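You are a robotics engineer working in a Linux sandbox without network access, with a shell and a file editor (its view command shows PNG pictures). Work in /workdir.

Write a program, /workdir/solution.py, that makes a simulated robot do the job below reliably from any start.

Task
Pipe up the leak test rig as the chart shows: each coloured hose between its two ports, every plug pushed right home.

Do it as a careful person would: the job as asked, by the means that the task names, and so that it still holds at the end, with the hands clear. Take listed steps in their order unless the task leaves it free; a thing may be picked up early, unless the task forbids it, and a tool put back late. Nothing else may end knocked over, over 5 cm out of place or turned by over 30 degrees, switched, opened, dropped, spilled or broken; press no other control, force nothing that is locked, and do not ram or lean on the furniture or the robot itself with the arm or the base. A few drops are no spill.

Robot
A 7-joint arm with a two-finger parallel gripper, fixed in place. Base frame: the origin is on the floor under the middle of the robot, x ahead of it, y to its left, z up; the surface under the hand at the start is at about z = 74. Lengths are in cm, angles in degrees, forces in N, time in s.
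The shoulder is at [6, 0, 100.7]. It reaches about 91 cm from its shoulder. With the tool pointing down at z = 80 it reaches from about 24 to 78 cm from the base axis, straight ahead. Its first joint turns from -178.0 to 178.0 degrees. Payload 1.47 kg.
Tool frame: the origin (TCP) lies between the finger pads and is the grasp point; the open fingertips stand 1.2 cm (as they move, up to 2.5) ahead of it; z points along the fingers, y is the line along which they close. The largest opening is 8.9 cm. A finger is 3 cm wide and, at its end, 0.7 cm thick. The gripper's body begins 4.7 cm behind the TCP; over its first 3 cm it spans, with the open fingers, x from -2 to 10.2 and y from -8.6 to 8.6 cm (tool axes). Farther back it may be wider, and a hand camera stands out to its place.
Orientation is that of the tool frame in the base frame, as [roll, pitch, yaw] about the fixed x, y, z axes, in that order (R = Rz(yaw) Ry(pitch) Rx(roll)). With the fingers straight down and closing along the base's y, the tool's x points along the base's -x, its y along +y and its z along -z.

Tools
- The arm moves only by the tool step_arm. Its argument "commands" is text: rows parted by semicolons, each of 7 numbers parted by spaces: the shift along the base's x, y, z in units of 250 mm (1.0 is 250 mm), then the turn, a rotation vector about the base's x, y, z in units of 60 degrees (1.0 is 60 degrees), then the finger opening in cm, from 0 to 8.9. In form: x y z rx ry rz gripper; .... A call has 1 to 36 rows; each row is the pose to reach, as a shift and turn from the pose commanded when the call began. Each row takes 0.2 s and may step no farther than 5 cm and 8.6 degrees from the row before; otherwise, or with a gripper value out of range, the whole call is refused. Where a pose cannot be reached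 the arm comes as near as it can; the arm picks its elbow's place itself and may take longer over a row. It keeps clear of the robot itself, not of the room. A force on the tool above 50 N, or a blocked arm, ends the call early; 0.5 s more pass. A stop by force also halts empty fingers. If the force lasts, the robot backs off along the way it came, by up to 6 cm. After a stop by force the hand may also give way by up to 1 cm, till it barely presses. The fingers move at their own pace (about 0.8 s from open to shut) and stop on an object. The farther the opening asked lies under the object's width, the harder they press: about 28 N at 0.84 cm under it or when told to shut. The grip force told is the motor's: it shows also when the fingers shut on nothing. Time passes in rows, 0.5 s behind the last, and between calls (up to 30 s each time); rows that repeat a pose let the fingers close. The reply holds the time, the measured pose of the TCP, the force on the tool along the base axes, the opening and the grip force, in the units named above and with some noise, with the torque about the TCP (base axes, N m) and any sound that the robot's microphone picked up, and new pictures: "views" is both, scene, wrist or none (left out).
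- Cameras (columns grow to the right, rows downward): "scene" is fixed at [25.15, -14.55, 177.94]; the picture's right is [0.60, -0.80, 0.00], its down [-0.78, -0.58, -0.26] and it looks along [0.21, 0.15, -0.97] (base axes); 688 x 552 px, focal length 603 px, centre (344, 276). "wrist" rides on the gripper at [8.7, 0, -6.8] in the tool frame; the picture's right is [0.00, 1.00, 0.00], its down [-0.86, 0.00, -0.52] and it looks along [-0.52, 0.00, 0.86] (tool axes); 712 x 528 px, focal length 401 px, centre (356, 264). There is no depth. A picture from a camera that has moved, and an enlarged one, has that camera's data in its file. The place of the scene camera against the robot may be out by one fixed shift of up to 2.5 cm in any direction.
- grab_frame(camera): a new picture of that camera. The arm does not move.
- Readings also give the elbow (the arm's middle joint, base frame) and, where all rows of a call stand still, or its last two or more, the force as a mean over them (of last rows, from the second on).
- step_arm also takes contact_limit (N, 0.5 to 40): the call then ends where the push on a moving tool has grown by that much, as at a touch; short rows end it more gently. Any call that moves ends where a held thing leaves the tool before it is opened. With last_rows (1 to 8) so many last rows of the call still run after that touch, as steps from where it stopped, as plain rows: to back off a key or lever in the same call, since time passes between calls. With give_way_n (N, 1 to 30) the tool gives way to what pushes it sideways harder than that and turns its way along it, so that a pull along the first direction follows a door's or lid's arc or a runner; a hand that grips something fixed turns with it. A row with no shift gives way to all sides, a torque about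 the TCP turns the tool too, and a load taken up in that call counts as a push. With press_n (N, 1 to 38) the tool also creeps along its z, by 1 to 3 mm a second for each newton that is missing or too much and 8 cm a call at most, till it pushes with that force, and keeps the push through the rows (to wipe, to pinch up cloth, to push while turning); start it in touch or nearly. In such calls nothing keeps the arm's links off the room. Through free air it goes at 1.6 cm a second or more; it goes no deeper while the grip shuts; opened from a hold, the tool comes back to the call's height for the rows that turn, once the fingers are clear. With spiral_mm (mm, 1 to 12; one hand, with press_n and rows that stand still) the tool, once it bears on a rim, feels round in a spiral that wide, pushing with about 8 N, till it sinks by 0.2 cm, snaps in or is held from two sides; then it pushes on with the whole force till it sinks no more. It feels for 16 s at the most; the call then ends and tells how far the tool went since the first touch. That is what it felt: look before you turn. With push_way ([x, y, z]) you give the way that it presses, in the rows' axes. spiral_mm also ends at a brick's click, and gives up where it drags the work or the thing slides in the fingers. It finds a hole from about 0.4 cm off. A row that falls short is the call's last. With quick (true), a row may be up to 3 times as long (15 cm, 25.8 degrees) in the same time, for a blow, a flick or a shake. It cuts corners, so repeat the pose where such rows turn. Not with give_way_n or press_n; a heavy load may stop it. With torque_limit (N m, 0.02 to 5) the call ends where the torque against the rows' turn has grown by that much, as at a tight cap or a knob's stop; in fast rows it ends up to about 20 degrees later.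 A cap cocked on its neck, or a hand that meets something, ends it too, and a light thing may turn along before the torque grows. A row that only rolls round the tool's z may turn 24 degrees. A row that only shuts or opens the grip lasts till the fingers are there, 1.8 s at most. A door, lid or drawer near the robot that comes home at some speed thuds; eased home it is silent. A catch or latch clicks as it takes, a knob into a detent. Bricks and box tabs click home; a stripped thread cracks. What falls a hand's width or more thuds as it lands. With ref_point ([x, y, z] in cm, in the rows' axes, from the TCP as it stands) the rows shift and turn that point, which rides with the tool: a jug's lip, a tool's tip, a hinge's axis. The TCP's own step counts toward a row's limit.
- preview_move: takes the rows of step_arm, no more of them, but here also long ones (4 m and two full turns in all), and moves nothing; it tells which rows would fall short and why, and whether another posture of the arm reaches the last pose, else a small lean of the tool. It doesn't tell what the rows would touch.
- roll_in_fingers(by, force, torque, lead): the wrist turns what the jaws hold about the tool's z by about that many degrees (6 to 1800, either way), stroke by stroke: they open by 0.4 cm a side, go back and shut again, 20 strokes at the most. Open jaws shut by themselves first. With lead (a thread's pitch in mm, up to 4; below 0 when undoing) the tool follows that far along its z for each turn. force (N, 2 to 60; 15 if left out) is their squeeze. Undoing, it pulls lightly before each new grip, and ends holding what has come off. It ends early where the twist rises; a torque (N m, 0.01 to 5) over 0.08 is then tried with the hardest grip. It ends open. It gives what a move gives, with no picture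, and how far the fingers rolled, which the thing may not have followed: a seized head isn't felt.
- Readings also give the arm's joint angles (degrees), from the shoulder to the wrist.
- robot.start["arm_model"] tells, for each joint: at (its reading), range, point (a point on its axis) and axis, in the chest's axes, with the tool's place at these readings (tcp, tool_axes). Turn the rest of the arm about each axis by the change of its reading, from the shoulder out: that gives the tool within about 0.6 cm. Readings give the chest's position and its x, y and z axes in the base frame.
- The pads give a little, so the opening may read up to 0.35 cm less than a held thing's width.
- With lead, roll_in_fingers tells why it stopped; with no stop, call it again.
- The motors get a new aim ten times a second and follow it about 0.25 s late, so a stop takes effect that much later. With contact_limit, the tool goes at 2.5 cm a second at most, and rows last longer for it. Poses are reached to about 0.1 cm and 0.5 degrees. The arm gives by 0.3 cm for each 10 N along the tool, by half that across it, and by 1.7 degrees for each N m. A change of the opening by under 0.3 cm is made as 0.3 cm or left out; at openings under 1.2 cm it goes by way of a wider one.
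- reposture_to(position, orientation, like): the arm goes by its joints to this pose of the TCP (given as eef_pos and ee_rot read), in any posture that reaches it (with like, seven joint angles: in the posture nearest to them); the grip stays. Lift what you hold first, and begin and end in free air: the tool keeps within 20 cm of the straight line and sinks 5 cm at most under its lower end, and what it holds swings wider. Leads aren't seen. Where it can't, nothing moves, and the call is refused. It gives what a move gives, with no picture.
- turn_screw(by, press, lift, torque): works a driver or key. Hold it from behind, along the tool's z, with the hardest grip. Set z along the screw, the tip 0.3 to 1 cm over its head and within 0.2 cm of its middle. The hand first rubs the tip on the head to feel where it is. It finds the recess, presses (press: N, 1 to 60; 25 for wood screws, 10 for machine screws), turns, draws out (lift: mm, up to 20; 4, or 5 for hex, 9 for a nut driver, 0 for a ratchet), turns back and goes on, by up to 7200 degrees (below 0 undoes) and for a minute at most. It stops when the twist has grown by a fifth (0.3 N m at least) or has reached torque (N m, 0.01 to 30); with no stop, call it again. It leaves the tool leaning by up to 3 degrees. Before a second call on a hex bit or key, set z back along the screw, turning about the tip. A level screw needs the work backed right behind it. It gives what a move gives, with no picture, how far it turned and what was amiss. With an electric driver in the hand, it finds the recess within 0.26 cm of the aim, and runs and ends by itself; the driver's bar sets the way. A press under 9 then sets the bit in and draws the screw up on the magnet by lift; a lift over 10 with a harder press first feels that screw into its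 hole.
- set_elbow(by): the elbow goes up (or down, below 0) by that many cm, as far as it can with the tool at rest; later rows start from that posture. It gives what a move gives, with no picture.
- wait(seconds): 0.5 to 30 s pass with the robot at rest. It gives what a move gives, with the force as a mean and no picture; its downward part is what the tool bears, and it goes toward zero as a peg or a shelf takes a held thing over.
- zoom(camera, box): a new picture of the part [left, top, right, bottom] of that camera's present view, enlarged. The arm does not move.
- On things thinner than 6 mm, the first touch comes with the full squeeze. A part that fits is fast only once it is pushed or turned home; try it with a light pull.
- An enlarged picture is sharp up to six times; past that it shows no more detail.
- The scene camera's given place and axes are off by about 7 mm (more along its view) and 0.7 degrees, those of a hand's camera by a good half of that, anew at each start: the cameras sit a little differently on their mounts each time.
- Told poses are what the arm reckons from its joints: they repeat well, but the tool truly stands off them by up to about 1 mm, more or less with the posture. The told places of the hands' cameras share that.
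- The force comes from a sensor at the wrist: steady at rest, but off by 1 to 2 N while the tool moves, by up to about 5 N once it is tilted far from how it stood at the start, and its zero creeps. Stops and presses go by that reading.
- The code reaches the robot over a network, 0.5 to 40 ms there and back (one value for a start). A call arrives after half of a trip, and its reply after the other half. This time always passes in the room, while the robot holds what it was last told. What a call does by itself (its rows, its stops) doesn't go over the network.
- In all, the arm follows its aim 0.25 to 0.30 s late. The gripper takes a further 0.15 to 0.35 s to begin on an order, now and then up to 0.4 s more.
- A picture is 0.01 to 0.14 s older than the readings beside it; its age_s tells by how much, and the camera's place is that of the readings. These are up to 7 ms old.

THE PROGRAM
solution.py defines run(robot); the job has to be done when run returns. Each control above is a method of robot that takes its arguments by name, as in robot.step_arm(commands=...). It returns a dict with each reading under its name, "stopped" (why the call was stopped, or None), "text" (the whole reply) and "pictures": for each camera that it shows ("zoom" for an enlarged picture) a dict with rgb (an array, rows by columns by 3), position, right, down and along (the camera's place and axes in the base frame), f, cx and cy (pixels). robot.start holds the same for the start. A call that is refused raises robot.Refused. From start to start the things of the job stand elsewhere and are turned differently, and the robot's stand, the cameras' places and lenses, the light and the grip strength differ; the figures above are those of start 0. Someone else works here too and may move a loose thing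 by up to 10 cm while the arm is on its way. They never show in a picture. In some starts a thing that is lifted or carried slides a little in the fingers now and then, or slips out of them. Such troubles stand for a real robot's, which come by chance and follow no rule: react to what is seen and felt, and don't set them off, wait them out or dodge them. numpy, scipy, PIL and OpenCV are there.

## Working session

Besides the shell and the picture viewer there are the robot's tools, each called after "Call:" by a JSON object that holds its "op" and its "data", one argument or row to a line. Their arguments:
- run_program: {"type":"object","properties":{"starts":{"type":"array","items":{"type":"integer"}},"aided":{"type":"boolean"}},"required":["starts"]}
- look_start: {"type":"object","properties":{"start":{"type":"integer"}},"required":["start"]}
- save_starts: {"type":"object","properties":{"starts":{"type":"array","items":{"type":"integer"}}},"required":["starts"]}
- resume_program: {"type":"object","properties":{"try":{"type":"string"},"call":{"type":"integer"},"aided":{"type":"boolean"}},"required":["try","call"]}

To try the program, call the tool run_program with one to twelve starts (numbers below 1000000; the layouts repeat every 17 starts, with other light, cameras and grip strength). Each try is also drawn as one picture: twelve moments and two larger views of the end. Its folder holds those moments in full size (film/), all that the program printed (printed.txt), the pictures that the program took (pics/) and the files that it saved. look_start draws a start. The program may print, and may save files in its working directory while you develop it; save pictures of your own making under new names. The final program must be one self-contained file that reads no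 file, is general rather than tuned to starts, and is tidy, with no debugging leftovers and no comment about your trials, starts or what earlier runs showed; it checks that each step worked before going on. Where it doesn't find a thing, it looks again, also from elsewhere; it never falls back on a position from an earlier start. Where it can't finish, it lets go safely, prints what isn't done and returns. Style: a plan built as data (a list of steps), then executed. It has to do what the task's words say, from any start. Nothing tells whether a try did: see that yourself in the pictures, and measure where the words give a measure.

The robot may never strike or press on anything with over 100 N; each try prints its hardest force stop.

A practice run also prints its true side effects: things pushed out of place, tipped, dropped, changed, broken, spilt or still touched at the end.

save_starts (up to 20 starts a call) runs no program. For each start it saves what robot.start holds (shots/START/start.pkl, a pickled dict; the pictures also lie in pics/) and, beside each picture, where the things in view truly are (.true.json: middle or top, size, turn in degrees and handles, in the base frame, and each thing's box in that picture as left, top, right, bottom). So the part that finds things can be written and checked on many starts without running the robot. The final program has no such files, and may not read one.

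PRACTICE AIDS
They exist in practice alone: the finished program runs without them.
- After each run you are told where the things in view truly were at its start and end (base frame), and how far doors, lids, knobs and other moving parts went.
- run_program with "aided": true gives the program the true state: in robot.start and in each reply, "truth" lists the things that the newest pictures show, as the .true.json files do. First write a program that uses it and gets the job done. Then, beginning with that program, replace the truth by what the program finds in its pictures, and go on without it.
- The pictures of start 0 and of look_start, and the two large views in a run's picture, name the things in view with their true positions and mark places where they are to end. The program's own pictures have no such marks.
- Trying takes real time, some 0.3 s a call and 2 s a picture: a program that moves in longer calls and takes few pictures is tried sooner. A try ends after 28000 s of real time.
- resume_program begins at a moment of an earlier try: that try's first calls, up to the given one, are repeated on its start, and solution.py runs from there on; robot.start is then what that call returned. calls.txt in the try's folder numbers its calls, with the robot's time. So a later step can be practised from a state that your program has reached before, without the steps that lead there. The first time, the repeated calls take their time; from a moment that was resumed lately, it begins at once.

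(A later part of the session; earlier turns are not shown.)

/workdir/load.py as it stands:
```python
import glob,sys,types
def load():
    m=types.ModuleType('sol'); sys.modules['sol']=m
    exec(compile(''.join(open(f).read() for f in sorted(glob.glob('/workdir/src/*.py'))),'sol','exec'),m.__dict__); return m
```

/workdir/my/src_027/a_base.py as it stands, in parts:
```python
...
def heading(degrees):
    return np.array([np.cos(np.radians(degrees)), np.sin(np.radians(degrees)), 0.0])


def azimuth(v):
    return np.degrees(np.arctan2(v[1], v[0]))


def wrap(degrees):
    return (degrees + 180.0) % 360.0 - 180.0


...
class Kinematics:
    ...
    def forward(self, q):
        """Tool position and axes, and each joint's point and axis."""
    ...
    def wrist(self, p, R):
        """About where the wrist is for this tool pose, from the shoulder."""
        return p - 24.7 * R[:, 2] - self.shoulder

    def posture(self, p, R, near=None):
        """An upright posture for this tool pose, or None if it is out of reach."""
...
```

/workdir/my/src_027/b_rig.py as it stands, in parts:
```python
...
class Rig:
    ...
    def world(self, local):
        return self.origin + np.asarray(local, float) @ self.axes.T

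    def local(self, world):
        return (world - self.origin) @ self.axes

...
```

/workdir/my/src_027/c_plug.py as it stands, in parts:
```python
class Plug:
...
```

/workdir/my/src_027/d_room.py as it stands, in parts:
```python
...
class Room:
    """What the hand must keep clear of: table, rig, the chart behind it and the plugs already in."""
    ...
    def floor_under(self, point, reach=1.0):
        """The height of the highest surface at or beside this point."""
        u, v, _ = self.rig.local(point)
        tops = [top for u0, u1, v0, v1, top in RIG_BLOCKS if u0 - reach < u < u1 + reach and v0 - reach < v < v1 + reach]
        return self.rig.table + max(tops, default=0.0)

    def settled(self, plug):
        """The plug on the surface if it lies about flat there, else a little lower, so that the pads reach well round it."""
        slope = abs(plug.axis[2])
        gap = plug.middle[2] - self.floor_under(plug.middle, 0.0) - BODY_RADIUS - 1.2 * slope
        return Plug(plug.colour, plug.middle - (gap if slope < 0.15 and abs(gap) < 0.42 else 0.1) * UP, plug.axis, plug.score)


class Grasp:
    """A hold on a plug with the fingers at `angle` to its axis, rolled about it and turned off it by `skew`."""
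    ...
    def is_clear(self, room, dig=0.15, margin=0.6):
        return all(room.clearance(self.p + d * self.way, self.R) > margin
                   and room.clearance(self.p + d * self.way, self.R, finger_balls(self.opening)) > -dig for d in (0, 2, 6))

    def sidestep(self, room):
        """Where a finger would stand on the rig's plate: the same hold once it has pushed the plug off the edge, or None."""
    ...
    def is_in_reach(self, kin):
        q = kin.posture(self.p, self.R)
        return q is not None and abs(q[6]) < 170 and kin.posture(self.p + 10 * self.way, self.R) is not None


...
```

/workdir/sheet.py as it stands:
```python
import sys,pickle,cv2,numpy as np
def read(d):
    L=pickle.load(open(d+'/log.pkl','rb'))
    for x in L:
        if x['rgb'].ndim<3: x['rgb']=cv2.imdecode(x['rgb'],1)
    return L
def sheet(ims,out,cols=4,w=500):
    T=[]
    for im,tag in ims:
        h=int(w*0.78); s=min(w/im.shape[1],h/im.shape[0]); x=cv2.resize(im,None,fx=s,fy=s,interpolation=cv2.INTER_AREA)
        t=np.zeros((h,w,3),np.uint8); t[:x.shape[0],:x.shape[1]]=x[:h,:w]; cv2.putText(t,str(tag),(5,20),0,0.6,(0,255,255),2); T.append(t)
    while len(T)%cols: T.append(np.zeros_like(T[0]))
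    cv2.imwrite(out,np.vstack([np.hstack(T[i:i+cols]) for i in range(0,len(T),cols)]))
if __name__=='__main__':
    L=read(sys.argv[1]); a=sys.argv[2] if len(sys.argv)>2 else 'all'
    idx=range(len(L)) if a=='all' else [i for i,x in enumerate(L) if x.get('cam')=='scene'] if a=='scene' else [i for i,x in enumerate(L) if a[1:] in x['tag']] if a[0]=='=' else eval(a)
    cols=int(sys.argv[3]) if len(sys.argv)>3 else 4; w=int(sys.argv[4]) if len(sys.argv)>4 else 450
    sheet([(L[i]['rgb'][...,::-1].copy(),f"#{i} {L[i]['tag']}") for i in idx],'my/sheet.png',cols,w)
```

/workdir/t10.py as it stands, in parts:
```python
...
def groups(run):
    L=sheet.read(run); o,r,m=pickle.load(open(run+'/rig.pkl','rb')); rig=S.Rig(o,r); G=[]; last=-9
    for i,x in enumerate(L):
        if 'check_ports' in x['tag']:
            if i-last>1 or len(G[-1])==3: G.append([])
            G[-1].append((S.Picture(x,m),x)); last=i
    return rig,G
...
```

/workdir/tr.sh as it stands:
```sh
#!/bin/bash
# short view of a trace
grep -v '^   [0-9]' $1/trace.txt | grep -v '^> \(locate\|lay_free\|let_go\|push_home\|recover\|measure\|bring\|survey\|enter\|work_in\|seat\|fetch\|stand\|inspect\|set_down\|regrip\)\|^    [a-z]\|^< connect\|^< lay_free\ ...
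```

```bash
cd /workdir; ./tr.sh runs/027_start1 1200 | cut -c1-1200; ./tr.sh runs/027_start0 600 | grep '!'
```

```text
< survey [55.42 -12.24 74.02] -89.8 order ['blue', 'red', 'yellow', 'green', 'white'] mount[-0.04 -0.21 0.67][-0.35 0.08 -0.11]
AIR:; blue [-17.2 -25.9 0.8] az-98 dip1 s1.00; pick a36 r10 k6 cost3.5; f0.0/1.00; f0.0/1.00; [-0.60 0.05 2.88] ang37.5 y0.054 s0.71 err[-0.00 -0.11 -0.02] T4; enter 1.40S n10; seat 1.61 w0.92 F20 n7
IN:; blue [-5.3 -15.8 0.9] az3 dip8 s0.91; pick a36 r10 k-6 cost4.3; f0.0/1.00; f0.0/1.00; [-0.51 -0.05 3.07] ang42.6 y-0.054 s0.69 err[0.04 -0.15 0.05] T8; enter 1.51S n11; seat 1.52 w0.92 F16 n7
OPEN:; red [14.6 -24.4 0.8] az-64 dip0 s1.00 | red [18.4 -22.6 0.8] az-64 dip-1 s1.00; pick a36 r10 k0 op2.3 cost3.5; f0.0/1.00; f0.0/1.00; lean 200; [-0.55 -0.03 2.93] ang37.8 y0.025 s0.71 err[-0.05 -0.03 0.03] T3; enter 1.50S n11; seat 1.53 w0.88 F16 n6
A:; red [-4.6 -21.8 1.0] az-116 dip18 s0.96; pick a36 r-20 k-6 cost3.1; f0.1/1.00; f0.0/1.00; [-0.39 -0.03 2.81] ang40.3 y-0.049 s0.65 err[-0.02 -0.10 0.03] T5; enter 1.11 n32; seat 1.72 w0.92 F26 n11
SHUT:; yellow [-41.0 -12.3 0.8] az-102 dip0 s1.00; pick a75 r0 k0 cost3.5; f0.0/1.00; f0.0/1.00; < set_down [-42 -14 1] az-150; [-0.36 -0.01 2.73] ang35.8 y-0.015 s0.71 err[-0.14 0.02 0.14] T90; < regrip True w1.48; [-0.38 -0.02 2.89] ang36.7 y-0.025 s0.68 err[0.08 -0.07 0.00] T2; enter 1.50S n10; seat 1.53 w0.88 F22 n7
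B:; yellow [-1.4 -16.1 1.1] az10 dip11 s0.96; pick a105 r10 k0 op2.3 cost3.3; f0.1/1.00; f0.0/1.00; < set_down [12 -23 1] az-30; [-0.34 0.00 2.93] ang36.2 y0.000 s0.00 err[-7.02 -12.63 -0.13] T81; < regrip False w1.4; yellow [-0.6 -16.1 1.0] az12 dip11 s0.99; pick a90 r10 k-12 op2.3 cost3.3; f0.1/1.00; f0.0/1.00; < set_down [12 -23 1] az-30; [-0.38 0.00 3.03] ang35.7 y0.000 s0.00 err[-7.12 -12.03 -0.03] T83; < regrip False w1.4; yellow [0.1 -16.0 0.9] az13 dip6 s0.93; pick a105 r10 k0 op2.3 cost3.6; f0.0/1.00; f0.0/1.00; < set_down [12 -23 1] az-30; [-0.30 0.00 2.98] ang36.1 y-0.000 s0.00 err[-7.14 -10.91 -0.03] T85; < regrip False w1.4; ! fetch the plug does not lie fit for a grasp
B:; yellow [1.2 -16.0 0.9] az12 dip8 s0.99; pick a90 r10 k0 op2.3 cost2.9; f0.1/1.00; f0.0/1.00; < set_down [12 -23 1] az-30; [-0.40 0.00 2.98] ang35.8 y-0.000 s0.00 err[-7.01 -14.23 -0.13] T80; < regrip False w1.48; yellow [-2.1 -16.1 1.0] az13 dip14 s0.99; pick a105 r10 k-12 cost5.2; f0.1/1.00; f0.1/0.99; ! pick the plug slipped out; ! fetch the plug slipped out
B:; > unplug yellow SHUT 0 ; ! unplug another hose is between the fingers
B:; > unplug yellow SHUT -40 ; lean 160; [-0.83 -0.00 2.96] ang28.9 y-0.003 s0.51 err[-0.03 -0.20 0.03] T1; enter 1.40S n12; seat 1.50 w0.92 F16 n6
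B:; yellow [-13.8 -14.0 1.8] az-112 dip15 s0.99; pick a75 r-32 k0 cost4.1; f0.1/1.00; f0.1/1.00; < set_down [12 -23 1] az-30; [-0.32 0.00 2.93] ang36.0 y-0.000 s0.00 err[-5.05 -6.61 -0.13] T83; < regrip False w1.48; yellow [5.5 -18.2 0.9] az-23 dip7 s0.99; pick a42 r10 k0 cost2.9; f0.0/1.00; f0.0/1.00; lean -20; [-0.28 -0.01 2.88] ang45.8 y-0.007 s0.70 err[0.04 -0.09 -0.01] T5; enter 1.47S n10; seat 1.56 w0.92 F16 n7
SENSE:; green [-33.7 -16.4 0.8] az-114 dip-0 s0.99 | green [-29.8 -18.1 0.8] az-114 dip-0 s0.99; pick a36 r0 k0 cost3.5; f0.0/0.99; f0.0/0.98; [-0.34 -0.01 2.80] ang37.5 y-0.016 s0.72 err[0.03 -0.13 -0.02] T2; enter 1.57S n11; seat 1.52 w0.88 F18 n7
C:; green [20.2 -19.6 1.1] az-9 dip16 s0.88; pick a36 r-10 k0 cost2.9; f0.0/0.89; f0.1/0.90; [-0.48 0.01 2.83] ang41.4 y-0.006 s0.69 err[0.07 -0.10 0.01] T6; enter 1.42S n10; seat 1.63 w0.92 F16 n8
FILL:; white [31.1 -17.7 0.8] az-100 dip-1 s1.00 | white [35.2 -18.3 0.8] az-100 dip2 s0.98; pick a42 r0 k0 cost3.2; f0.0/1.00; f0.0/1.00; lean 200; [-0.24 -0.01 2.85] ang43.0 y0.016 s0.65 err[-0.09 -0.02 0.04] T3; enter 1.48S n13; seat 1.53 w0.92 F17 n6
D:; white [12.2 -33.4 -1.6] az-112 dip43 s0.88; pick a30 r-30 k0 cost2.9; f0.0/0.23; ! pick the plug is no longer where it was seen; ! fetch the plug is no longer where it was seen
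D:; white [12.2 -33.6 -1.7] az-104 dip46 s0.71; pick a36 r-45 k6 cost3.2; f0.0/0.33; ! pick the plug is no longer where it was seen; ! fetch the plug is no longer where it was seen
D:; white [12.2 -33.4 -1.4] az-112 dip45 s0.73; pick a30 r0 k-6 cost4.6; f0.0/0.27; ! pick the plug is no longer where it was seen; ! fetch the plug is no longer where it was seen
D:; > unplug white FILL 0 ; ! unplug another hose is between the fingers
D:; > unplug white FILL -80 ; lean 220; [-0.56 -0.04 2.76] ang28.8 y0.001 s0.57 err[-0.13 -0.01 0.07] T1; enter 1.51S n10; seat 1.54 w0.88 F16 n7
D:; white [15.9 -20.4 0.8] az-42 dip3 s0.93; pick a42 r10 k0 cost6.4; f0.0/0.98; f0.1/0.91; lean -20; [-0.03 0.12 2.93] ang46.2 y0.130 s0.58 err[-0.07 -0.10 0.02] T9; enter 1.11 n13; seat 1.68 w0.92 F20 n10; > check_ports ; 

A:; red [-1.3 -33.3 -1.6] az-86 dip47 s0.95; > haul_in OPEN ; < haul_in ; red [7.0 -23.5 1.5] az-36 dip26 s0.79; pick a30 r0 k0 cost4.7; f0.9/0.95; f0.0/0.00; ! pick the fingers did not shut on the plug alone; ! fetch the fingers did not shut on the plug alone
SHUT:; yellow [-41.4 -22.3 0.8] az-110 dip0 s1.00 | yellow [-45.3 -20.8 0.8] az-110 dip0 s1.00; pick a30 r10 k0 cost4.5; f0.0/1.00; f0.0/1.00; ! pick the plug slipped out; ! fetch the plug slipped out
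```

```bash
cd /workdir; python sheet.py runs/027_start6 '[104,105,106,124]' 4 450; cp my/sheet.png my/a.png; python sheet.py runs/027_start1 '[76,77,78,167,168,169]' 4 450; python -c "
import cv2,numpy as np
cv2.imwrite('my/sheet.png',np.vstack([cv2.imread('my/a.png'),cv2.imread('my/sheet.png')]))"
```

```text
(no output)
```

View /workdir/my/sheet.png

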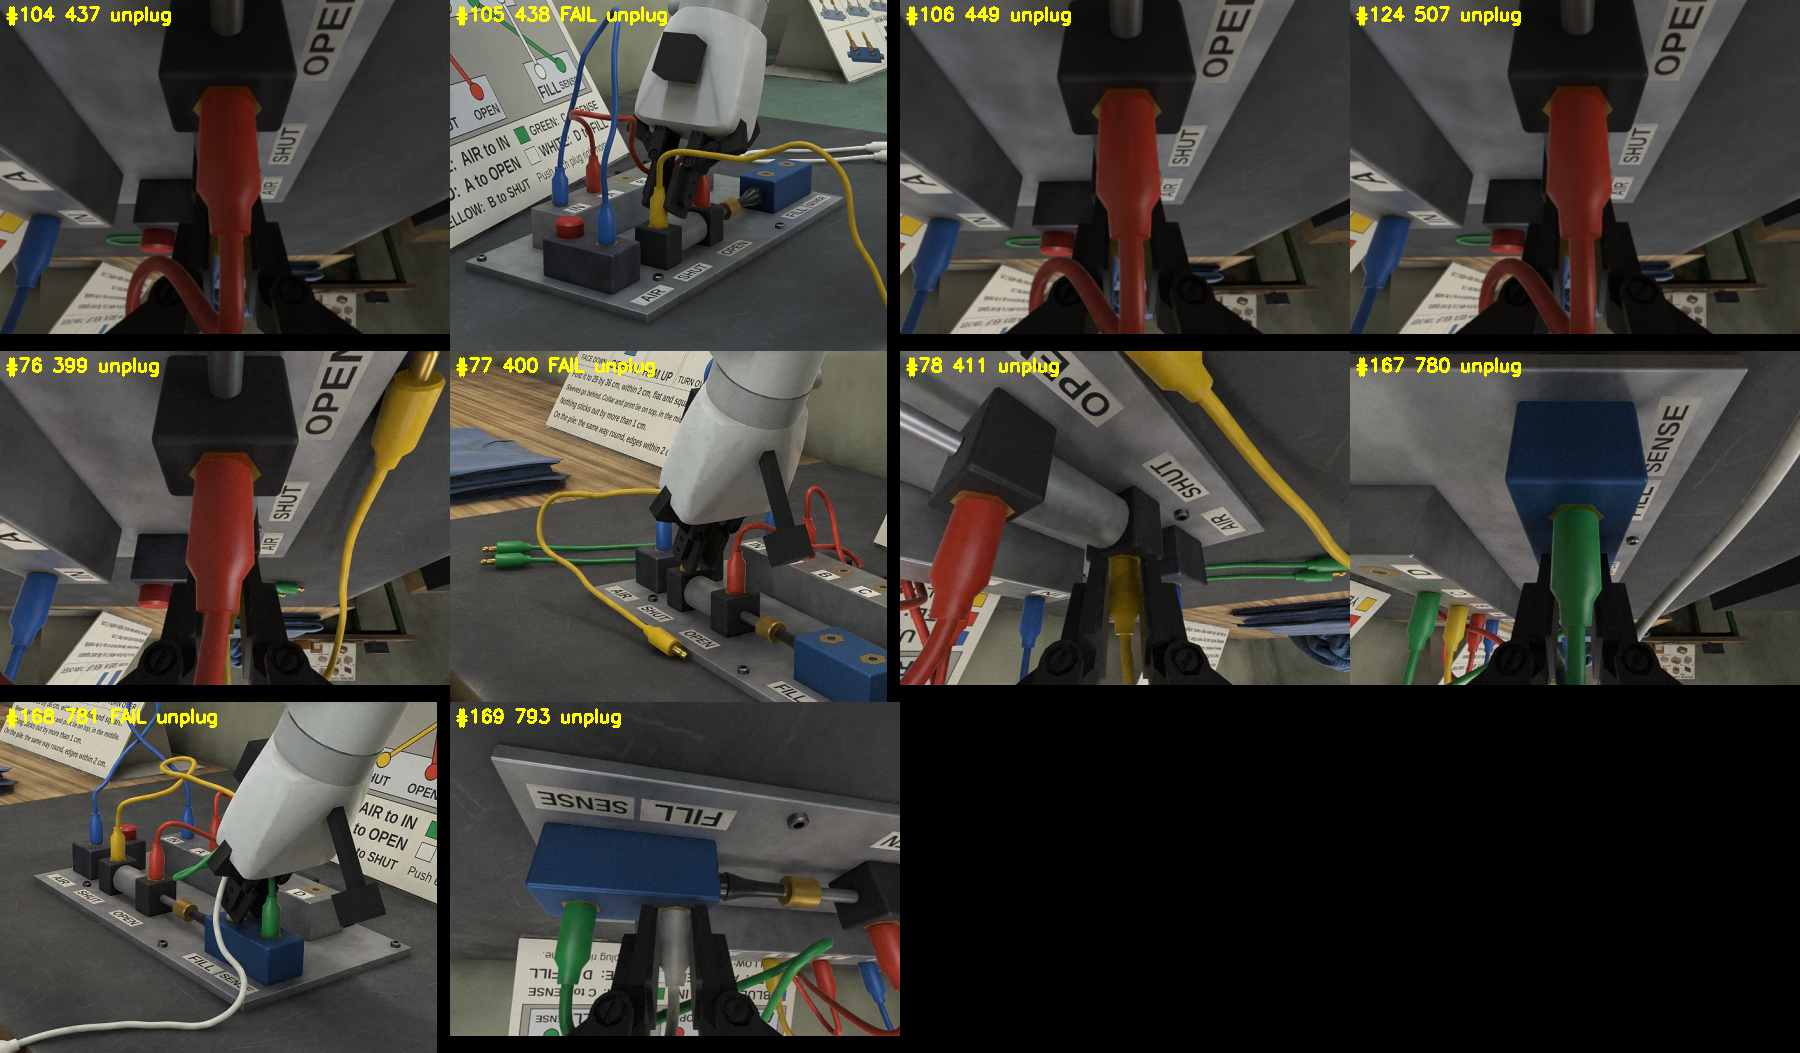

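```bash
cd /workdir; cat > t31.py <<'E'
"""anchored landings that were not taken with a shallow grasp: is there a place close by?"""
import sys,glob,re,pickle,numpy as np,time,itertools
from load import load; S=load()
def cases(pat):
  for run in sorted(glob.glob(pat)):
    o,r,m=pickle.load(open(run+'/rig.pkl','rb')); rig=S.Rig(o,r)
    kin=S.Kinematics(pickle.load(open(f"shots/{int(run.split('start')[1])%17}/start.pkl",'rb')))
    filled=set(); L=[l for l in open(run+'/trace.txt') if l[0] in '<>!']; port=None
    for i,l in enumerate(L):
        if l.startswith('> connect'): _,_,col,port,other=l.split()[:5]
        if l.startswith('> push_home'): pp=l.split()[2]
        if l.startswith('< push_home'): filled.add(pp)
        if l.startswith('> unplug'): up=l.split()[3]
        if l.startswith('< unplug'): filled.discard(up)
        if l.startswith('< locate') and other in filled:
            g=re.search(r'\[(\S+) (\S+) (\S+)\] az(\S+) dip(\S+) s(\S+)',l); u,v,w,az,dip,s=map(float,g.groups())
            nxt=L[i+1]
            if nxt.startswith('> pick') and int(re.search(r'angle(\d+)',nxt).group(1))<50 and float(re.search(r'cost(\S+)',nxt).group(1))<6: continue
            room=S.Room(rig); room.filled=set(filled)
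            yield run,room,kin,other,S.Plug(col,rig.world((u,v,w)),S.heading(r+az)*np.cos(np.radians(dip))-S.UP*np.sin(np.radians(dip)),s),nxt[:48].strip()
def nudged(plug,room,kin):
    side=S.azimuth(plug.axis)
    opts=sorted(itertools.product(np.arange(-9,9.1,1.5),range(-80,81,10),(0,-1.5,1.5,3)),key=lambda o:(o[0]/5)**2+(o[1]/40)**2+(o[2]/1.8)**2)
    for across,turn,along in opts:
        mid=plug.middle+across*S.heading(side+90+turn/2)+along*S.heading(side+turn/2)
        floor=room.floor_under(mid,1.6)
        if floor>room.rig.table+0.6 or room.floor_under(mid,-1.0)!=floor: continue
        mid[2]=floor+S.BODY_RADIUS
        place=S.Plug(plug.colour,mid,S.heading(side+turn),1.0)
        gs=[S.Grasp(place,a,opening=2.2) for a in (36,60,90)]
        if all(g.is_clear(room) for g in gs) and all(g.is_in_reach(kin) for g in gs): return across,turn,along
if __name__=='__main__':
  last=None
  for run,room,kin,anchor,p,nxt in cases(sys.argv[1]):
    loc=room.rig.local(p.middle)
    if loc[1]<-31 or loc[1]>-10 and abs(loc[0])<18: continue
    if last is not None and np.linalg.norm(loc-last)<1: continue
    last=loc; t=time.time(); n=nudged(p,room,kin)
    print(run[5:],anchor,loc.round(1),round(S.wrap(S.azimuth(p.axis)-room.rig.right)),round(-np.degrees(np.arcsin(p.axis[2]))),nxt[7:],'=>',n and np.round(n,1),round(time.time()-t,1))
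E
python t31.py 'runs/02[4567]_*'
```

```text
(no output)
```

```bash
cd /workdir; grep '^[<>]' runs/027_start8/trace.txt | grep 'push_home\|connect\|unplug' | head -8
```

```text
> connect yellow SHUT B 
> push_home SHUT 134.44666420154908 
< connect 
> connect yellow B SHUT 
> push_home B -45.55333579845091 
< connect 
> connect green SENSE C 
> push_home SENSE -45.55333579845091 
```

```bash
cd /workdir; python - <<'E'
s=open('t31.py').read()
s=s.replace("if l.startswith('< push_home'): filled.add(pp)","if l.startswith('< connect'): filled.add(pp)")
s=s.replace("        if l.startswith('> unplug'): up=l.split()[3]\n        if l.startswith('< unplug'): filled.discard(up)\n","        if l.startswith('> unplug'): up=l.split()[3]\n        if l.startswith('> lay_free_end') and up: filled.discard(up); up=None\n        if l.startswith('! unplug'): up=None\n")
s=s.replace("port=None\n","port=up=None\n")
open('t31.py','w').write(s)
E
python t31.py 'runs/02[4567]_*'
```

```text
024_start12 AIR [ -7.7 -15.3   1.8] -126 42 angle30 roll0 skew0 op3.0 sh0.0 cost7.3 [ => [  4.5 -50.    0. ] 0.1
024_start22 OPEN [ -5.8 -15.4   2.3] 94 87 angle30 roll135 skew0 op3.0 sh0.0 cost6.5 => [ 1.5 50.  -1.5] 0.1
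024_start22 SENSE [ 13.9 -15.4   1.3] -156 39 angle36 roll-15 skew0 op3.0 sh0.0 cost7.6 => [  3. -10.   0.] 0.0
024_start7 AIR [ -9.1 -14.8   2. ] -129 52 angle30 roll0 skew0 op3.0 sh0.0 cost8.1 [ => None 0.6
024_start7 OPEN [  0.6 -15.8   1.5] -99 17 angle75 roll20 skew0 op3.0 sh1.0 cost3.2 => None 0.9
024_start7 SHUT [ -7.5 -15.6   1.4] -143 28 angle42 roll-10 skew-6 op3.0 sh0.0 cost8. => None 0.8
024_start7 FILL [ -0.1 -15.7   0.8] 173 0 angle42 roll-10 skew6 op3.0 sh0.0 cost12. => None 1.0
024_start9 SHUT [ -1.8 -14.5   2.2] -104 61 angle30 roll-75 skew6 op3.0 sh0.0 cost6.5 => [  6.  -60.    1.5] 0.1
024_start9 SENSE [ -2.6 -15.9   1.1] 179 7 angle36 roll0 skew0 op3.0 sh0.0 cost8.0 [ => [3. 0. 0.] 0.0
025_start0 AIR [-10.7 -15.6   1.5] -144 27 angle30 roll-45 skew6 op3.0 sh0.0 cost7.3 => None 0.9
025_start0 OPEN [ -7.3 -15.9   1.3] -13 20 angle30 roll10 skew0 op3.0 sh0.0 cost6.3 => None 1.5
025_start0 SHUT [  0.3 -15.9   1. ] 7 2 angle42 roll10 skew-6 op3.0 sh0.0 cost10. => None 1.1
025_start0 C [  6.4 -16.9   1.1] -138 9 angle42 roll-32 skew0 op2.3 sh0.0 cost11. => None 1.6
025_start0 SENSE [  3.7 -16.7   1.1] -149 3 angle60 roll-32 skew12 op2.3 sh0.0 cost9. => None 1.4
025_start0 SENSE [ 22.8 -21.7   0.8] -59 -1 angle42 roll-10 skew-12 op3.0 sh0.0 cost6 => [  1.5 -20.    0. ] 0.0
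025_start10 AIR [ -0.9 -15.8   1. ] 2 9 angle30 roll10 skew0 op3.0 sh0.0 cost10.6 => [-3.  0.  0.] 0.0
025_start10 SHUT [ -1.4 -14.6   2.2] -103 54 angle36 roll15 skew0 op3.0 sh0.0 cost6.9 => [  6.  -60.    1.5] 0.1
025_start15 OPEN [ -2.  -15.8   3. ] -6 11 angle30 roll0 skew0 op3.0 sh0.0 cost10.3 => [-3. 10.  0.] 0.0
025_start15 OPEN [ -5.7 -15.5   2.4] -137 89 angle36 roll-120 skew0 op3.0 sh0.0 cost8. => [  3. -40.   0.] 0.0
025_start16 OPEN [ -9.6 -15.8   1.1] 173 9 angle36 roll-20 skew0 op3.0 sh0.0 cost9.2 => [3. 0. 0.] 0.0
025_start16 SHUT [ -4.1 -14.8   2.1] -139 52 angle36 roll-15 skew0 op3.0 sh0.0 cost7.1 => [  4.5 -30.    0. ] 0.0
025_start16 FILL [  8.  -16.6   1. ] -162 14 angle42 roll-45 skew12 op2.3 sh0.0 cost8. => [  3. -10.   0.] 0.0
025_start3 AIR [ -4.4 -15.8   1. ] 7 4 angle42 roll0 skew0 op3.0 sh0.0 cost8.6 [ => [-1.5  0.   0. ] 0.0
025_start3 FILL [  2.7 -15.9   1. ] 173 9 angle36 roll-10 skew0 op3.0 sh0.0 cost10. => [  1.5 -10.    0. ] 0.0
025_start4 AIR [-19.7  -9.6   1.2] -111 18 angle75 roll10 skew-12 op3.0 sh0.0 cost1. => [-1.5 80.   0. ] 0.1
025_start4 AIR [-19.2 -12.7   1.1] -102 14 angle42 roll45 skew-12 op2.3 sh0.0 cost13 => [-3. 60.  0.] 0.1
025_start4 OPEN [ -5.3 -15.6   1.5] -80 28 angle42 roll20 skew0 op3.0 sh0.0 cost7.1 => [-6. 60.  0.] 0.1
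025_start6 AIR [-19.6 -12.7   1. ] -102 5 angle75 roll10 skew0 op2.3 sh0.0 cost2.1 => [-1.5 70.  -1.5] 0.2
025_start6 AIR [-20.8 -14.8   0.9] -106 1 angle75 roll0 skew0 op3.0 sh0.0 cost0.1 [ => [ -9. -30.   3.] 0.8
025_start6 OPEN [ -3.5 -16.7   2.3] 136 87 angle42 roll-30 skew0 op2.3 sh0.0 cost7.2 => None 1.0
025_start6 SHUT [  0.3 -16.    1. ] 11 1 angle120 roll0 skew-12 op3.0 sh0.0 cost8. => None 0.6
025_start6 SHUT [ -0.2 -20.    1. ] -40 3 angle75 roll-20 skew0 op2.3 sh0.0 cost4.7 => None 0.9
025_start8 FILL [18.5 -6.4  1.9] -28 15 angle42 roll-10 skew-6 op3.0 sh0.0 cost11 => None 0.2
025_start8 FILL [20.1 -4.8  1.2] -13 12 angle42 roll-20 skew0 op3.0 sh0.0 cost6.5 => None 0.3
025_start8 FILL [ 10.5 -16.5   1.1] -138 9 angle75 roll-32 skew12 op2.3 sh0.0 cost5. => [  3. -40.   0.] 0.0
025_start8 FILL [ 13.2 -19.    0.9] -134 1 angle90 roll10 skew0 op3.0 sh0.0 cost1.6 => [  3. -20.   0.] 0.0
025_start8 FILL [ 10.4 -18.5   1. ] -139 -1 angle75 roll-10 skew0 op3.0 sh0.0 cost2.2 => [  3. -20.   0.] 0.0
025_start8 FILL [24.9 -9.4  0.9] 53 -5 angle75 roll10 skew0 op2.3 sh0.0 cost3.2 => [ -4.5 -30.    0. ] 0.2
025_start8 AIR [-13.  -12.5   2.3] -166 37 angle30 roll-15 skew-6 op3.0 sh0.0 cost8. => [  6. -20.   0.] 0.0
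025_start8 AIR [-12.2 -11.9   2.2] 171 38 angle42 roll-30 skew0 op3.0 sh0.0 cost8.7 => [6. 0. 0.] 0.0
026_start0 AIR [ -4.8 -15.2   1.9] -114 43 angle30 roll15 skew-6 op3.0 sh0.0 cost9.3 => None 0.9
026_start0 OPEN [ -7.8 -15.8   1.4] -176 14 angle90 roll0 skew0 op3.0 sh0.0 cost7.1 [ => None 1.0
026_start0 OPEN [ -9.7 -15.8   1.2] 179 21 angle36 roll0 skew0 op3.0 sh0.0 cost9.5 [ => None 0.9
026_start0 SHUT [-14.  -16.3   1. ] -161 3 angle90 roll0 skew0 op1.6 sh2.9 cost4.4 [ => None 0.8
026_start0 SHUT [-15.4 -16.    0.9] -172 2 angle105 roll-10 skew0 op3.0 sh0.0 cost8. => None 0.8
026_start0 A [  2.4 -16.5   1. ] -28 6 angle75 roll0 skew-12 op3.0 sh1.0 cost7.8 => None 1.0
026_start0 A [ 10.8 -16.6   1.2] -17 -7 angle75 roll0 skew-12 op2.3 sh1.0 cost7.3 => None 1.0
026_start0 A [ 15.5 -16.3   1.2] -17 -8 angle90 roll0 skew0 op1.6 sh2.9 cost7.9 [ => None 0.9
026_start0 SENSE [  3.  -16.3   1.2] 175 3 angle42 roll0 skew0 op3.0 sh0.0 cost7.2 [ => None 1.4
026_start0 C [  0.8 -14.6   2. ] -116 48 angle30 roll-30 skew0 op3.0 sh0.0 cost12. => None 0.8
026_start0 C [-19.4 -18.6   1.2] -29 -11 angle36 roll-10 skew0 op3.0 sh0.0 cost7.8 => [0. 0. 0.] 0.0
026_start0 C [ 24.9 -21.    0.9] -49 -5 angle75 roll0 skew0 op3.0 sh0.0 cost5.5 [ => [  0. -20.   0.] 0.0
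026_start15 SHUT [ -3.7 -12.7   3.2] -102 71 angle30 roll0 skew0 op3.0 sh0.0 cost7.3 [ => [  6. -80.   0.] 0.1
026_start15 FILL [  6.3 -15.6   1.7] -52 36 angle42 roll20 skew-6 op3.0 sh0.0 cost6.6 => [-4.5 40.   0. ] 0.0
026_start15 C [ -0.8 -15.9   1.1] 167 2 angle90 roll0 skew0 op1.6 sh2.9 cost4.9 [ => [1.5 0.  0. ] 0.0
026_start15 SENSE [ 14.2 -16.6   1.4] -1 23 angle30 roll20 skew0 op3.0 sh0.0 cost9.3 => [-1.5 10.   0. ] 0.0
026_start15 SENSE [ 15.3 -15.5   1.4] -49 30 angle36 roll20 skew-6 op3.0 sh0.0 cost10. => [-4.5 40.   0. ] 0.0
026_start15 FILL [  4.6 -15.3   1.6] -136 36 angle30 roll0 skew0 op3.0 sh0.0 cost9.3 [ => [  4.5 -40.    0. ] 0.0
026_start6 AIR [ -1.8 -15.9   1.1] 5 2 angle120 roll0 skew0 op3.0 sh0.0 cost8.7 => None 0.7
026_start6 AIR [-19.9 -11.2   1.1] -107 6 angle75 roll10 skew0 op3.0 sh1.0 cost1.8 => [-1.5 70.   0. ] 0.1
026_start6 OPEN [ -1.7 -15.7   1.5] -30 28 angle75 roll-10 skew-22 op3.0 sh0.0 cost9 => None 0.6
026_start6 OPEN [ 14.3 -16.3   1. ] 24 8 angle90 roll10 skew0 op3.0 sh0.0 cost1.4 => [-6. 80.  0.] 0.5
026_start6 OPEN [ 12.2 -16.2   1. ] 21 2 angle105 roll20 skew0 op2.3 sh0.0 cost5.6 => [-9.  80.   1.5] 0.7
026_start6 OPEN [ 12.5 -17.5   1. ] 18 0 angle90 roll-10 skew0 op2.3 sh0.0 cost1.6 => [-9. 80.  3.] 0.9
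026_start6 OPEN [ 13.8 -18.3   0.9] 14 0 angle105 roll10 skew0 op3.0 sh0.0 cost2.1 => None 1.0
026_start6 OPEN [ 13.7 -16.1   0.8] 21 0 angle105 roll10 skew0 op3.0 sh1.0 cost9.8 => [-7.5 80.   1.5] 0.6
026_start6 OPEN [ -0.9 -16.8   1.1] -93 16 angle60 roll-10 skew0 op3.0 sh1.0 cost2.5 => None 1.1
026_start6 SHUT [ -6.  -14.5   2.3] -104 53 angle30 roll-30 skew-6 op3.0 sh0.0 cost9. => None 0.7
026_start6 SENSE [ 19.4 -18.7   1.1] -5 17 angle75 roll0 skew0 op3.0 sh0.0 cost0.0 [ => [ -1.5 -20.    3. ] 0.4
026_start6 SENSE [ 20.9 -16.3   1.2] 8 19 angle75 roll0 skew0 op3.0 sh0.0 cost0.1 [ => [ -4.5 -30.    0. ] 0.1
026_start8 AIR [-13.1 -10.8   5.4] -43 64 angle30 roll-30 skew0 op3.0 sh0.0 cost6.2 => [-7.5 20.   1.5] 0.1
026_start8 AIR [-13.3 -17.1   1. ] 111 16 angle42 roll32 skew0 op3.0 sh0.0 cost6.0 => [  1.5 -40.    0. ] 0.1
026_start8 AIR [ -8.5 -15.6   1.3] -166 24 angle36 roll-45 skew6 op3.0 sh0.0 cost7.6 => [  3. -20.   0.] 0.0
027_start1 SHUT [ -1.4 -16.1   1.1] 10 11 angle105 roll10 skew0 op2.3 sh0.0 cost3.3 => None 0.9
027_start1 SHUT [  0.1 -16.    0.9] 13 6 angle105 roll10 skew0 op2.3 sh0.0 cost3.6 => None 0.9
027_start1 SHUT [  1.2 -16.    0.9] 12 8 angle90 roll10 skew0 op2.3 sh0.0 cost2.9 => None 0.8
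027_start1 SHUT [ -2.1 -16.1   1. ] 13 14 angle105 roll10 skew-12 op3.0 sh0.0 cost5 => None 0.9
027_start1 SHUT [-13.8 -14.    1.8] -112 15 angle75 roll-32 skew0 op3.0 sh0.0 cost4.1 => [-7.5 70.  -1.5] 0.4
027_start1 FILL [ 15.9 -20.4   0.8] -42 3 angle42 roll10 skew0 op3.0 sh0.0 cost6.4 => [-1.5 10.   0. ] 0.0
027_start6 OPEN [ -8.2 -14.8   2.1] -55 54 angle30 roll60 skew6 op3.0 sh0.0 cost6.0 => None 0.8
027_start8 AIR [ -8.4 -13.5   1.3] -22 -3 angle120 roll20 skew0 op3.0 sh1.0 cost4.8 => [-4.5 20.   0. ] 0.0
027_start8 AIR [ -7.3 -16.4   0.8] -21 4 angle75 roll10 skew0 op3.0 sh1.0 cost3.6 => [-1.5 20.   0. ] 0.0
027_start8 AIR [ -5.8 -16.2   0.8] -14 0 angle75 roll10 skew-12 op3.0 sh0.0 cost1. => [-1.5 20.   0. ] 0.0
027_start8 AIR [-17.1 -17.2   1. ] -100 9 angle75 roll-10 skew0 op3.0 sh0.0 cost0.3 => [-1.5 60.   0. ] 0.1
027_start8 AIR [-22.3 -15.5   0.8] -133 -2 angle75 roll0 skew0 op3.0 sh0.0 cost2.6 [ => [  4.5 -30.    0. ] 0.1
027_start8 AIR [-22.6 -14.5   0.8] -142 0 angle75 roll10 skew0 op2.3 sh0.0 cost2.0 => [  3. -40.   0.] 0.1
027_start8 AIR [-25.7  -9.2   0.8] -161 -1 angle90 roll0 skew0 op3.0 sh0.0 cost0.6 [ => [  1.5 -40.    1.5] 0.1
027_start8 AIR [-25.9 -10.6   0.8] -148 0 angle90 roll0 skew0 op3.0 sh0.0 cost0.6 [ => [  3.  -40.    1.5] 0.1
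```

```bash
cd /workdir; cat > t32.py <<'E'
from t31 import *
last=None
for run,room,kin,anchor,p,nxt in cases(sys.argv[1]):
    loc=room.rig.local(p.middle)
    if loc[1]<-31 or loc[1]>-10 and abs(loc[0])<18 or re.match(r'> pick angle(30|36|42) ',nxt): continue
    if last is not None and np.linalg.norm(loc-last)<1.5: continue
    last=loc; n=np.zeros(6,int); p=room.settled(p)
    for a,r,k in itertools.product((30,36,42),(0,-10,10,-20,20,-32,32,-45,45),(0,-6,6,-12,12)):
        g=S.Grasp(p,a,r,k,2.3)
        if not g.is_clear(room,.7,.3): continue
        n[0]+=1
        if not g.is_clear(room): g=g.sidestep(room)
        if g is None: continue
        n[1]+=1
        for i,d in enumerate((0,3,6,10)):
            q=kin.posture(g.p+d*g.way,g.R)
            if q is None: break
            n[2+i]+=1
    print(run[5:],anchor,loc.round(1),round(S.wrap(S.azimuth(p.axis)-room.rig.right)),round(-np.degrees(np.arcsin(p.axis[2]))),nxt[7:16],n)
E
python t32.py 'runs/02[4567]_*'; python - <<'E'
import pickle,numpy as np
for i in range(17):
    s=pickle.load(open(f'/workdir/shots/{i}/start.pkl','rb')); 
    if i==0: print(s['arm_model']['range'])
E
```

```text
024_start7 OPEN [  0.6 -15.8   1.5] -99 17 angle75 r [1 0 0 0 0 0]
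025_start0 C [  6.4 -16.9   1.1] -138 5 angle75 r [0 0 0 0 0 0]
025_start0 SENSE [  3.7 -16.7   1.1] -149 3 angle60 r [4 0 0 0 0 0]
025_start4 AIR [-19.7  -9.6   1.2] -111 18 angle75 r [1 0 0 0 0 0]
025_start6 AIR [ -5.7 -15.9   1.1] 7 3  the plug [55 28  3  3  3  1]
025_start6 AIR [-19.6 -12.7   1. ] -102 5 angle75 r [0 0 0 0 0 0]
025_start6 AIR [-20.8 -14.8   0.9] -106 1 angle75 r [0 0 0 0 0 0]
025_start6 SHUT [  0.3 -16.    1. ] 11 1 angle120  [45 20  0  0  0  0]
025_start6 SHUT [ -0.2 -20.    1. ] -40 3 angle75 r [24  6  4  4  4  4]
025_start8 FILL [18.3 -6.5  1.8] -28 7 angle75 r [1 1 1 1 1 1]
025_start8 FILL [ 10.5 -16.5   1.1] -138 9 angle75 r [9 3 3 3 3 3]
025_start8 FILL [ 13.2 -19.    0.9] -134 1 angle90 r [17  0  0  0  0  0]
025_start8 FILL [ 10.4 -18.5   1. ] -139 -1 angle75 r [7 0 0 0 0 0]
025_start8 FILL [24.9 -9.4  0.9] 53 -5 angle75 r [24  6  0  0  0  0]
026_start0 OPEN [ -7.8 -15.8   1.4] -176 14 angle90 r [43 41  4  2  1  1]
026_start0 SHUT [-14.  -16.3   1. ] -161 3 angle90 r [10  0  0  0  0  0]
026_start0 SHUT [-15.6 -16.    1. ] -173 1 angle75 r [19  0  0  0  0  0]
026_start0 A [  2.4 -16.5   1. ] -28 6 angle75 r [9 0 0 0 0 0]
026_start0 A [ 10.8 -16.6   1.2] -17 -7 angle75 r [11  2  2  2  2  1]
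026_start0 A [ 15.5 -16.3   1.2] -17 -8 angle90 r [4 0 0 0 0 0]
026_start0 C [ 24.9 -21.    0.9] -49 -5 angle75 r [5 2 2 2 2 2]
026_start15 C [ -0.8 -15.9   1.1] 167 2 angle90 r [60 33 33 33 33 33]
026_start6 AIR [-19.9 -11.2   1.1] -107 6 angle75 r [0 0 0 0 0 0]
026_start6 OPEN [ -1.7 -15.7   1.5] -30 28 angle75 r [46 46  0  0  0  0]
026_start6 OPEN [ 14.3 -16.3   1. ] 24 8 angle90 r [90 68  0  0  0  0]
026_start6 OPEN [ 12.2 -16.2   1. ] 21 2 angle105  [75 40  0  0  0  0]
026_start6 OPEN [ 13.8 -18.3   0.9] 14 0 angle105  [79 42  0  0  0  0]
026_start6 OPEN [ 13.7 -16.1   0.8] 21 0 angle105  [69 38  0  0  0  0]
026_start6 OPEN [ -0.9 -16.8   1.1] -93 16 angle60 r [1 0 0 0 0 0]
026_start6 SENSE [ 19.4 -18.7   1.1] -5 17 angle75 r [77 72  1  1  1  1]
026_start6 SENSE [ 20.9 -16.3   1.2] 8 19 angle75 r [63 61  0  0  0  0]
027_start1 SHUT [ -1.4 -16.1   1.1] 10 11 angle105  [60 47  0  0  0  0]
027_start1 SHUT [  0.1 -16.    0.9] 13 6 angle105  [58 39  0  0  0  0]
027_start1 SHUT [ -2.1 -16.1   1. ] 13 14 angle105  [62 47  0  0  0  0]
027_start1 SHUT [-13.8 -14.    1.8] -112 15 angle75 r [0 0 0 0 0 0]
027_start8 AIR [ -8.4 -13.5   1.3] -22 -3 angle120  [0 0 0 0 0 0]
027_start8 AIR [ -7.3 -16.4   0.8] -21 4 angle75 r [22  1  1  1  1  1]
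027_start8 AIR [ -5.8 -16.2   0.8] -14 0 angle75 r [20  2  2  2  2  2]
027_start8 AIR [-17.1 -17.2   1. ] -100 9 angle75 r [1 0 0 0 0 0]
027_start8 AIR [-22.3 -15.5   0.8] -133 -2 angle75 r [0 0 0 0 0 0]
027_start8 AIR [-25.7  -9.2   0.8] -161 -1 angle90 r [0 0 0 0 0 0]
[[-175.0, 175.0], [-116.0, 118.0], [-175.0, 175.0], [-3.0, 181.0], [-175.0, 175.0], [-95.0, 178.0], [-175.0, 175.0]]
```

```bash
cd /workdir; cat > t33.py <<'E'
from t31 import *
Q=np.array([eval(m) for f in glob.glob('runs/0[12]*/trace.txt') for m in re.findall(r' q (\[[^\]]*\])',open(f).read())])
print(len(Q),Q.min(0),Q.max(0)); print(np.bincount(Q[:,3])[148:])
for run,room,kin,anchor,p,nxt in cases('runs/027_start1'):
    p=room.settled(p); print(room.rig.local(kin.shoulder).round(1))
    for a,r,k in itertools.product((30,42),(0,-20,20),(0,-12,12)):
        g=S.Grasp(p,a,r,k,2.3); w=kin.wrist(g.p,g.R)
        print(a,r,k,g.is_clear(room,.7,.3),np.linalg.norm(w).round(1),kin.posture(g.p,g.R))
    break
for q4 in (150,153,156,160,165,170):
    q=np.array([0,0,0,q4,0,60,0.]); print(q4,np.linalg.norm(kin.forward(q)[2][5]-kin.shoulder).round(1))
print(kin.points-kin.chest, kin.axes.round(2), kin.zero)
E
python t33.py; grep -l preview exp*.py t*.py dev.py 2>/dev/null; grep -h -i "preview" runs/00*/calls.txt | head -3 | cut -c1-300
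```

```text
27365 [-153  -98 -154   16 -148  -84 -176] [173 100 133 170 138 152 175]
[592 381 234 163 169 132  53  23  37  11   4   3   6  12  10   8   4   8
   1   2   2   1   1]
[-12.4 -49.4  26.7]
30 0 0 False 31.9 None
30 0 -12 False 36.5 [  9.73570752  13.91541206  -0.19470485 145.40949713 -62.02635786
  56.62341481 152.67361076]
30 0 12 True 27.4 None
30 -20 0 False 36.8 [ 10.94526569  15.40776569  -0.17525751 144.5751424  -63.19278764
  58.14349884 131.38263302]
30 -20 -12 False 41.5 [ 12.37942242  22.72542616  -0.20329428 135.53429775 -53.42259658
  67.20513164 132.42628361]
30 -20 12 False 32.1 [  7.26942036   8.45587276  -0.19715543 152.48040545 -75.54235455
  48.82465388 131.02755274]
30 20 0 True 27.5 None
30 20 -12 True 31.3 None
30 20 12 True 24.0 None
42 0 0 False 31.1 None
42 0 -12 False 35.1 [  2.15485184   7.37973495  -0.17486455 148.85901401 -57.42486842
  45.55501397 142.14242611]
42 0 12 True 27.0 None
42 -20 0 False 37.5 [  4.6703752   11.41856286  -0.18177431 144.44275242 -53.60054151
  51.35931033 118.55393686]
42 -20 -12 False 41.5 [  6.58353148  17.88285046  -0.19509617 136.53889512 -45.97447936
  60.55865718 122.79892914]
42 -20 12 False 33.6 [  0.7352808    5.47669109  -0.22527496 151.36203161 -62.71718977
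  41.5070433  114.28102195]
42 20 0 True 25.0 None
42 20 -12 True 28.6 None
42 20 12 True 21.6 None
150 29.3
153 27.8
156 26.3
160 24.2
165 21.7
170 19.1
[[  6.     0.     0.  ]
 [  6.     0.     0.  ]
 [  0.89   3.07  28.69]
 [  4.6   -0.49  29.73]
 [ 29.87 -24.59  33.45]
 [ 29.87 -24.59  33.45]
 [ 35.42 -29.78  23.75]] [[ 0.    0.    1.  ]
 [ 0.52  0.86  0.  ]
 [-0.17  0.1   0.98]
 [ 0.69  0.73  0.04]
 [ 0.73 -0.68 -0.12]
 [ 0.68  0.73  0.  ]
 [-0.    0.   -1.  ]] [-31.04 -11.74 -12.59 108.13  -2.55  83.36 136.97]
14 12.3 s preview_move
```

```bash
cd /workdir; grep -H ' q \[[-0-9]*, [-0-9]*, [-0-9]*, 1\(5[7-9]\|6[0-9]\|70\)' runs/0*/trace.txt | sed -e 's/ F \[.* op / op /' -e 's/runs\///;s/\/trace.txt//' | awk 'NR%4==0' | cut -c1-190 | head -40; ls runs | head -30 | tr '\n' ' '; grep -l preview_move runs/*/calls.txt; grep -l "fell short\|falls short\|robot itself" runs/*/printed.txt
```

```text
010_start13:   5 repost 1  8.3 [33.42, 30.65, 103.16] [180, -55, 45] op 8.88 q [48, -39, -10, 165, -54, -1, 45]  
010_start3:   1 repost 1  3.0 [37.42, 18.09, 108.67] [-180, -55, 30] op 8.88 q [8, -65, 24, 165, 50, 28, -35]  
010_start6:   7 repost 1  10.8 [22.65, -14.26, 90.07] [180, -52, 43] op 8.87 q [-80, -25, -4, 161, 39, 82, -145]  
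010_start6:   31 step_a 1  71.6 [27.28, -7.49, 77.07] [180, -55, -89] op 2.81 q [-35, 8, 57, 164, -65, 65, 171]  
010_start6:   36 repost 1  79.1 [27.41, -12.14, 93.02] [-180, -10, -84] op 8.87 q [-23, -52, 1, 165, -9, 63, 65]  
010_start6:   50 repost 1  96.8 [19.6, -14.29, 89.98] [180, -52, 39] op 8.87 q [-89, -27, -4, 162, 35, 85, -147]  
010_start6:   83 step_a 36  171.4 [27.02, -4.87, 78.29] [-178, -60, -91] op 1.48 q [-19, 11, 51, 161, -58, 73, 175]  
010_start6:   87 step_a 5  175.9 [27.24, -7.39, 89.99] [179, -59, -89] op 2.75 q [-8, -34, 41, 168, -33, 70, 132]  
010_start6:   94 step_a 1  185.1 [25.56, -4.18, 85.78] [160, -59, -69] op 3.04 q [38, -11, 0, 163, -42, 81, 147]  
010_start6:   99 step_a 1  190.2 [25.7, -4.19, 76.86] [160, -58, -70] op 1.51 q [36, 12, -1, 160, -49, 66, 161]  
010_start6:   112 step_a 1  233.7 [27.1, -7.45, 77.23] [-180, -59, -90] op 2.81 q [20, 8, 6, 163, -60, 64, 172]  
010_start6:   119 repost 1  242.4 [26.36, -0.29, 85.91] [162, -56, -65] op 8.87 q [45, -11, 1, 161, -40, 80, 146]  
010_start6:   124 step_a 5 {'contact_limit': 6} 247.2 [26.37, -0.38, 76.89] [162, -56, -65] op 2.99 q [43, 11, 0, 159, -47, 65, 160]  
010_start6:   139 repost 1  278.6 [27.98, -2.6, 90.13] [180, -52, -89] op 8.87 q [34, -25, 2, 161, -39, 82, 145]  
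011_start6:   87 step_a 5  132.0 [35.17, -16.11, 97.72] [180, -60, -90] op 1.48 q [-29, -32, 32, 157, -51, 63, 118]  
019_start11:   202 step_a 1  260.6 [8.52, 27.93, 73.72] [-166, 11, -138] op 1.48 q [90, 3, 0, 161, -42, 26, -91]  
019_start13:   631 step_a 1  817.2 [34.6, 10.18, 75.0] [163, 9, -130] op 1.48 q [5, 3, 8, 157, 41, 30, 103]  
025_start8:   187 step_a 2  245.4 [31.5, 13.13, 77.52] [175, -10, -125] op 2.95 q [25, -3, 2, 157, 1, 38, 152]  
002_start15 003_start6 004_start6 005_start6 006_start6 007_start6 009_start0 009_start10 009_start13 009_start14 009_start15 009_start2 009_start3 009_start4 009_start8 010_start0 010_start13 010_start3 010_start6 011_start20 011_start23 011_start3 011_start6 012_start0 012_start10 012_start13 012_start8 013_start0 014_start0 014_start10 runs/003_start6/calls.txt
```

```bash
cd /workdir; sed -n 1,400p runs/010_start6/trace.txt | grep -v 'pic#' | sed -e 's/ F \[.* op / op /' | awk '/ 2[7-9] | 3[0-6] | 8[0-9] | 9[0-9] /' | cut -c1-170 | head -40; grep -h "REFUSED" runs/01[01]_*/trace.txt | cut -c1-220 | sort | uniq -c | sort -rn | head -5
```

```text
   20 step_a 36  34.8 [28.13, -3.25, 115.33] [-177, 36, -82] op 1.48 q [-38, -33, -2, 120, 28, 117, 51]  
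   27 step_a 4  58.9 [40.6, 5.58, 87.83] [180, 35, -86] op 1.48 q [-28, -9, 18, 145, 42, 62, 49]  
   28 step_a 10  61.5 [27.95, 3.53, 114.96] [180, 35, -86] op 1.48 q [-32, -41, 2, 126, 32, 113, 64]  
   29 step_a 35  69.3 [27.18, -7.49, 77.61] [180, -55, -89] op 1.48 q [-35, 5, 58, 165, -63, 64, 169]  
   30 step_a 2 {'contact_limit': 4} 70.5 [27.29, -7.49, 77.07] [180, -55, -89] op 1.48 q [-35, 8, 57, 164, -65, 65, 171] stopped in row 2: the force on the tool changed b
   31 step_a 1  71.6 [27.28, -7.49, 77.07] [180, -55, -89] op 2.81 q [-35, 8, 57, 164, -65, 65, 171]  
   32 step_a 5  73.1 [27.22, -7.44, 90.06] [180, -55, -89] op 2.81 q [-10, -41, 42, 170, -27, 66, 124]  
   33 step_a 1  74.9 [27.25, -7.41, 89.98] [180, -55, -89] op 8.87 q [-11, -41, 42, 169, -28, 66, 124]  
   34 repost 1  76.7 [26.11, 0.5, 90.25] [180, -52, -84] op 8.87 q [47, -27, 0, 162, -37, 86, 148]  
   36 repost 1  79.1 [27.41, -12.14, 93.02] [-180, -10, -84] op 8.87 q [-23, -52, 1, 165, -9, 63, 65]  
   75 step_a 32  137.7 [40.23, -7.35, 87.88] [-180, 30, -89] op 1.48 q [-33, -5, 6, 139, 30, 64, 44]  
   81 step_a 4  160.7 [40.85, -8.78, 86.58] [179, 40, -90] op 1.48 q [-35, 5, 2, 133, 34, 71, 38]  
   82 step_a 10  163.4 [28.03, -8.64, 115.08] [179, 40, -90] op 1.48 q [-41, -25, -7, 115, 26, 119, 50]  
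   83 step_a 36  171.4 [27.02, -4.87, 78.29] [-178, -60, -91] op 1.48 q [-19, 11, 51, 161, -58, 73, 175]  
   84 step_a 1  172.1 [27.33, -7.25, 77.81] [-180, -60, -90] op 1.48 q [-21, 11, 47, 162, -63, 71, 174]  
   85 step_a 2 {'contact_limit': 4} 173.0 [27.3, -7.34, 77.82] [179, -59, -89] op 1.48 q [-22, 10, 47, 162, -63, 71, 173] stopped in row 2: the force on the tool changed 
   86 step_a 1  174.1 [27.24, -7.44, 77.81] [179, -59, -89] op 2.75 q [-22, 10, 47, 163, -63, 70, 173]  
   87 step_a 5  175.9 [27.24, -7.39, 89.99] [179, -59, -89] op 2.75 q [-8, -34, 41, 168, -33, 70, 132]  
   88 step_a 1  177.6 [27.22, -7.4, 89.98] [179, -59, -89] op 8.87 q [-8, -34, 41, 168, -33, 70, 132]  
   89 repost 1  179.1 [31.33, -0.23, 90.99] [-180, -52, -114] op 8.87 q [26, -6, 2, 141, -29, 90, 154]  
   91 repost 1  181.0 [26.09, -11.87, 93.78] [180, -10, -114] op 8.87 q [-21, -50, 0, 161, -11, 69, 97]  
   93 repost 1  183.3 [25.58, -4.19, 85.78] [160, -59, -69] op 8.87 q [38, -11, 0, 163, -42, 81, 147]  
   94 step_a 1  185.1 [25.56, -4.18, 85.78] [160, -59, -69] op 3.04 q [38, -11, 0, 163, -42, 81, 147]  
   95 step_a 2  186.0 [26.06, -4.2, 82.75] [161, -59, -71] op 3.04 q [37, -3, -1, 162, -44, 75, 152]  
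   97 step_a 1  187.0 [25.8, -4.11, 78.75] [160, -58, -70] op 3.04 q [36, 7, -1, 161, -47, 68, 158]  
   98 step_a 6 {'contact_limit': 6} 188.8 [25.71, -4.18, 76.87] [160, -58, -70] op 3.04 q [36, 12, -1, 160, -49, 66, 161] stopped in row 6: the force on the tool changed 
   99 step_a 1  190.2 [25.7, -4.19, 76.86] [160, -58, -70] op 1.51 q [36, 12, -1, 160, -49, 66, 161]  
   102 step_a 31  200.9 [40.3, -7.49, 87.81] [-180, 30, -90] op 1.48 q [37, -12, -64, 140, 19, 59, 54]  
   110 step_a 32  231.4 [27.07, -7.49, 77.72] [-180, -59, -90] op 1.48 q [20, 7, 6, 164, -60, 64, 171]  
   128 step_a 31  259.2 [40.22, -7.46, 87.78] [-180, 30, -90] op 1.48 q [48, -20, -74, 141, 10, 57, 61]  
      9    REFUSED reposture_to it found no way there; nothing moved
```

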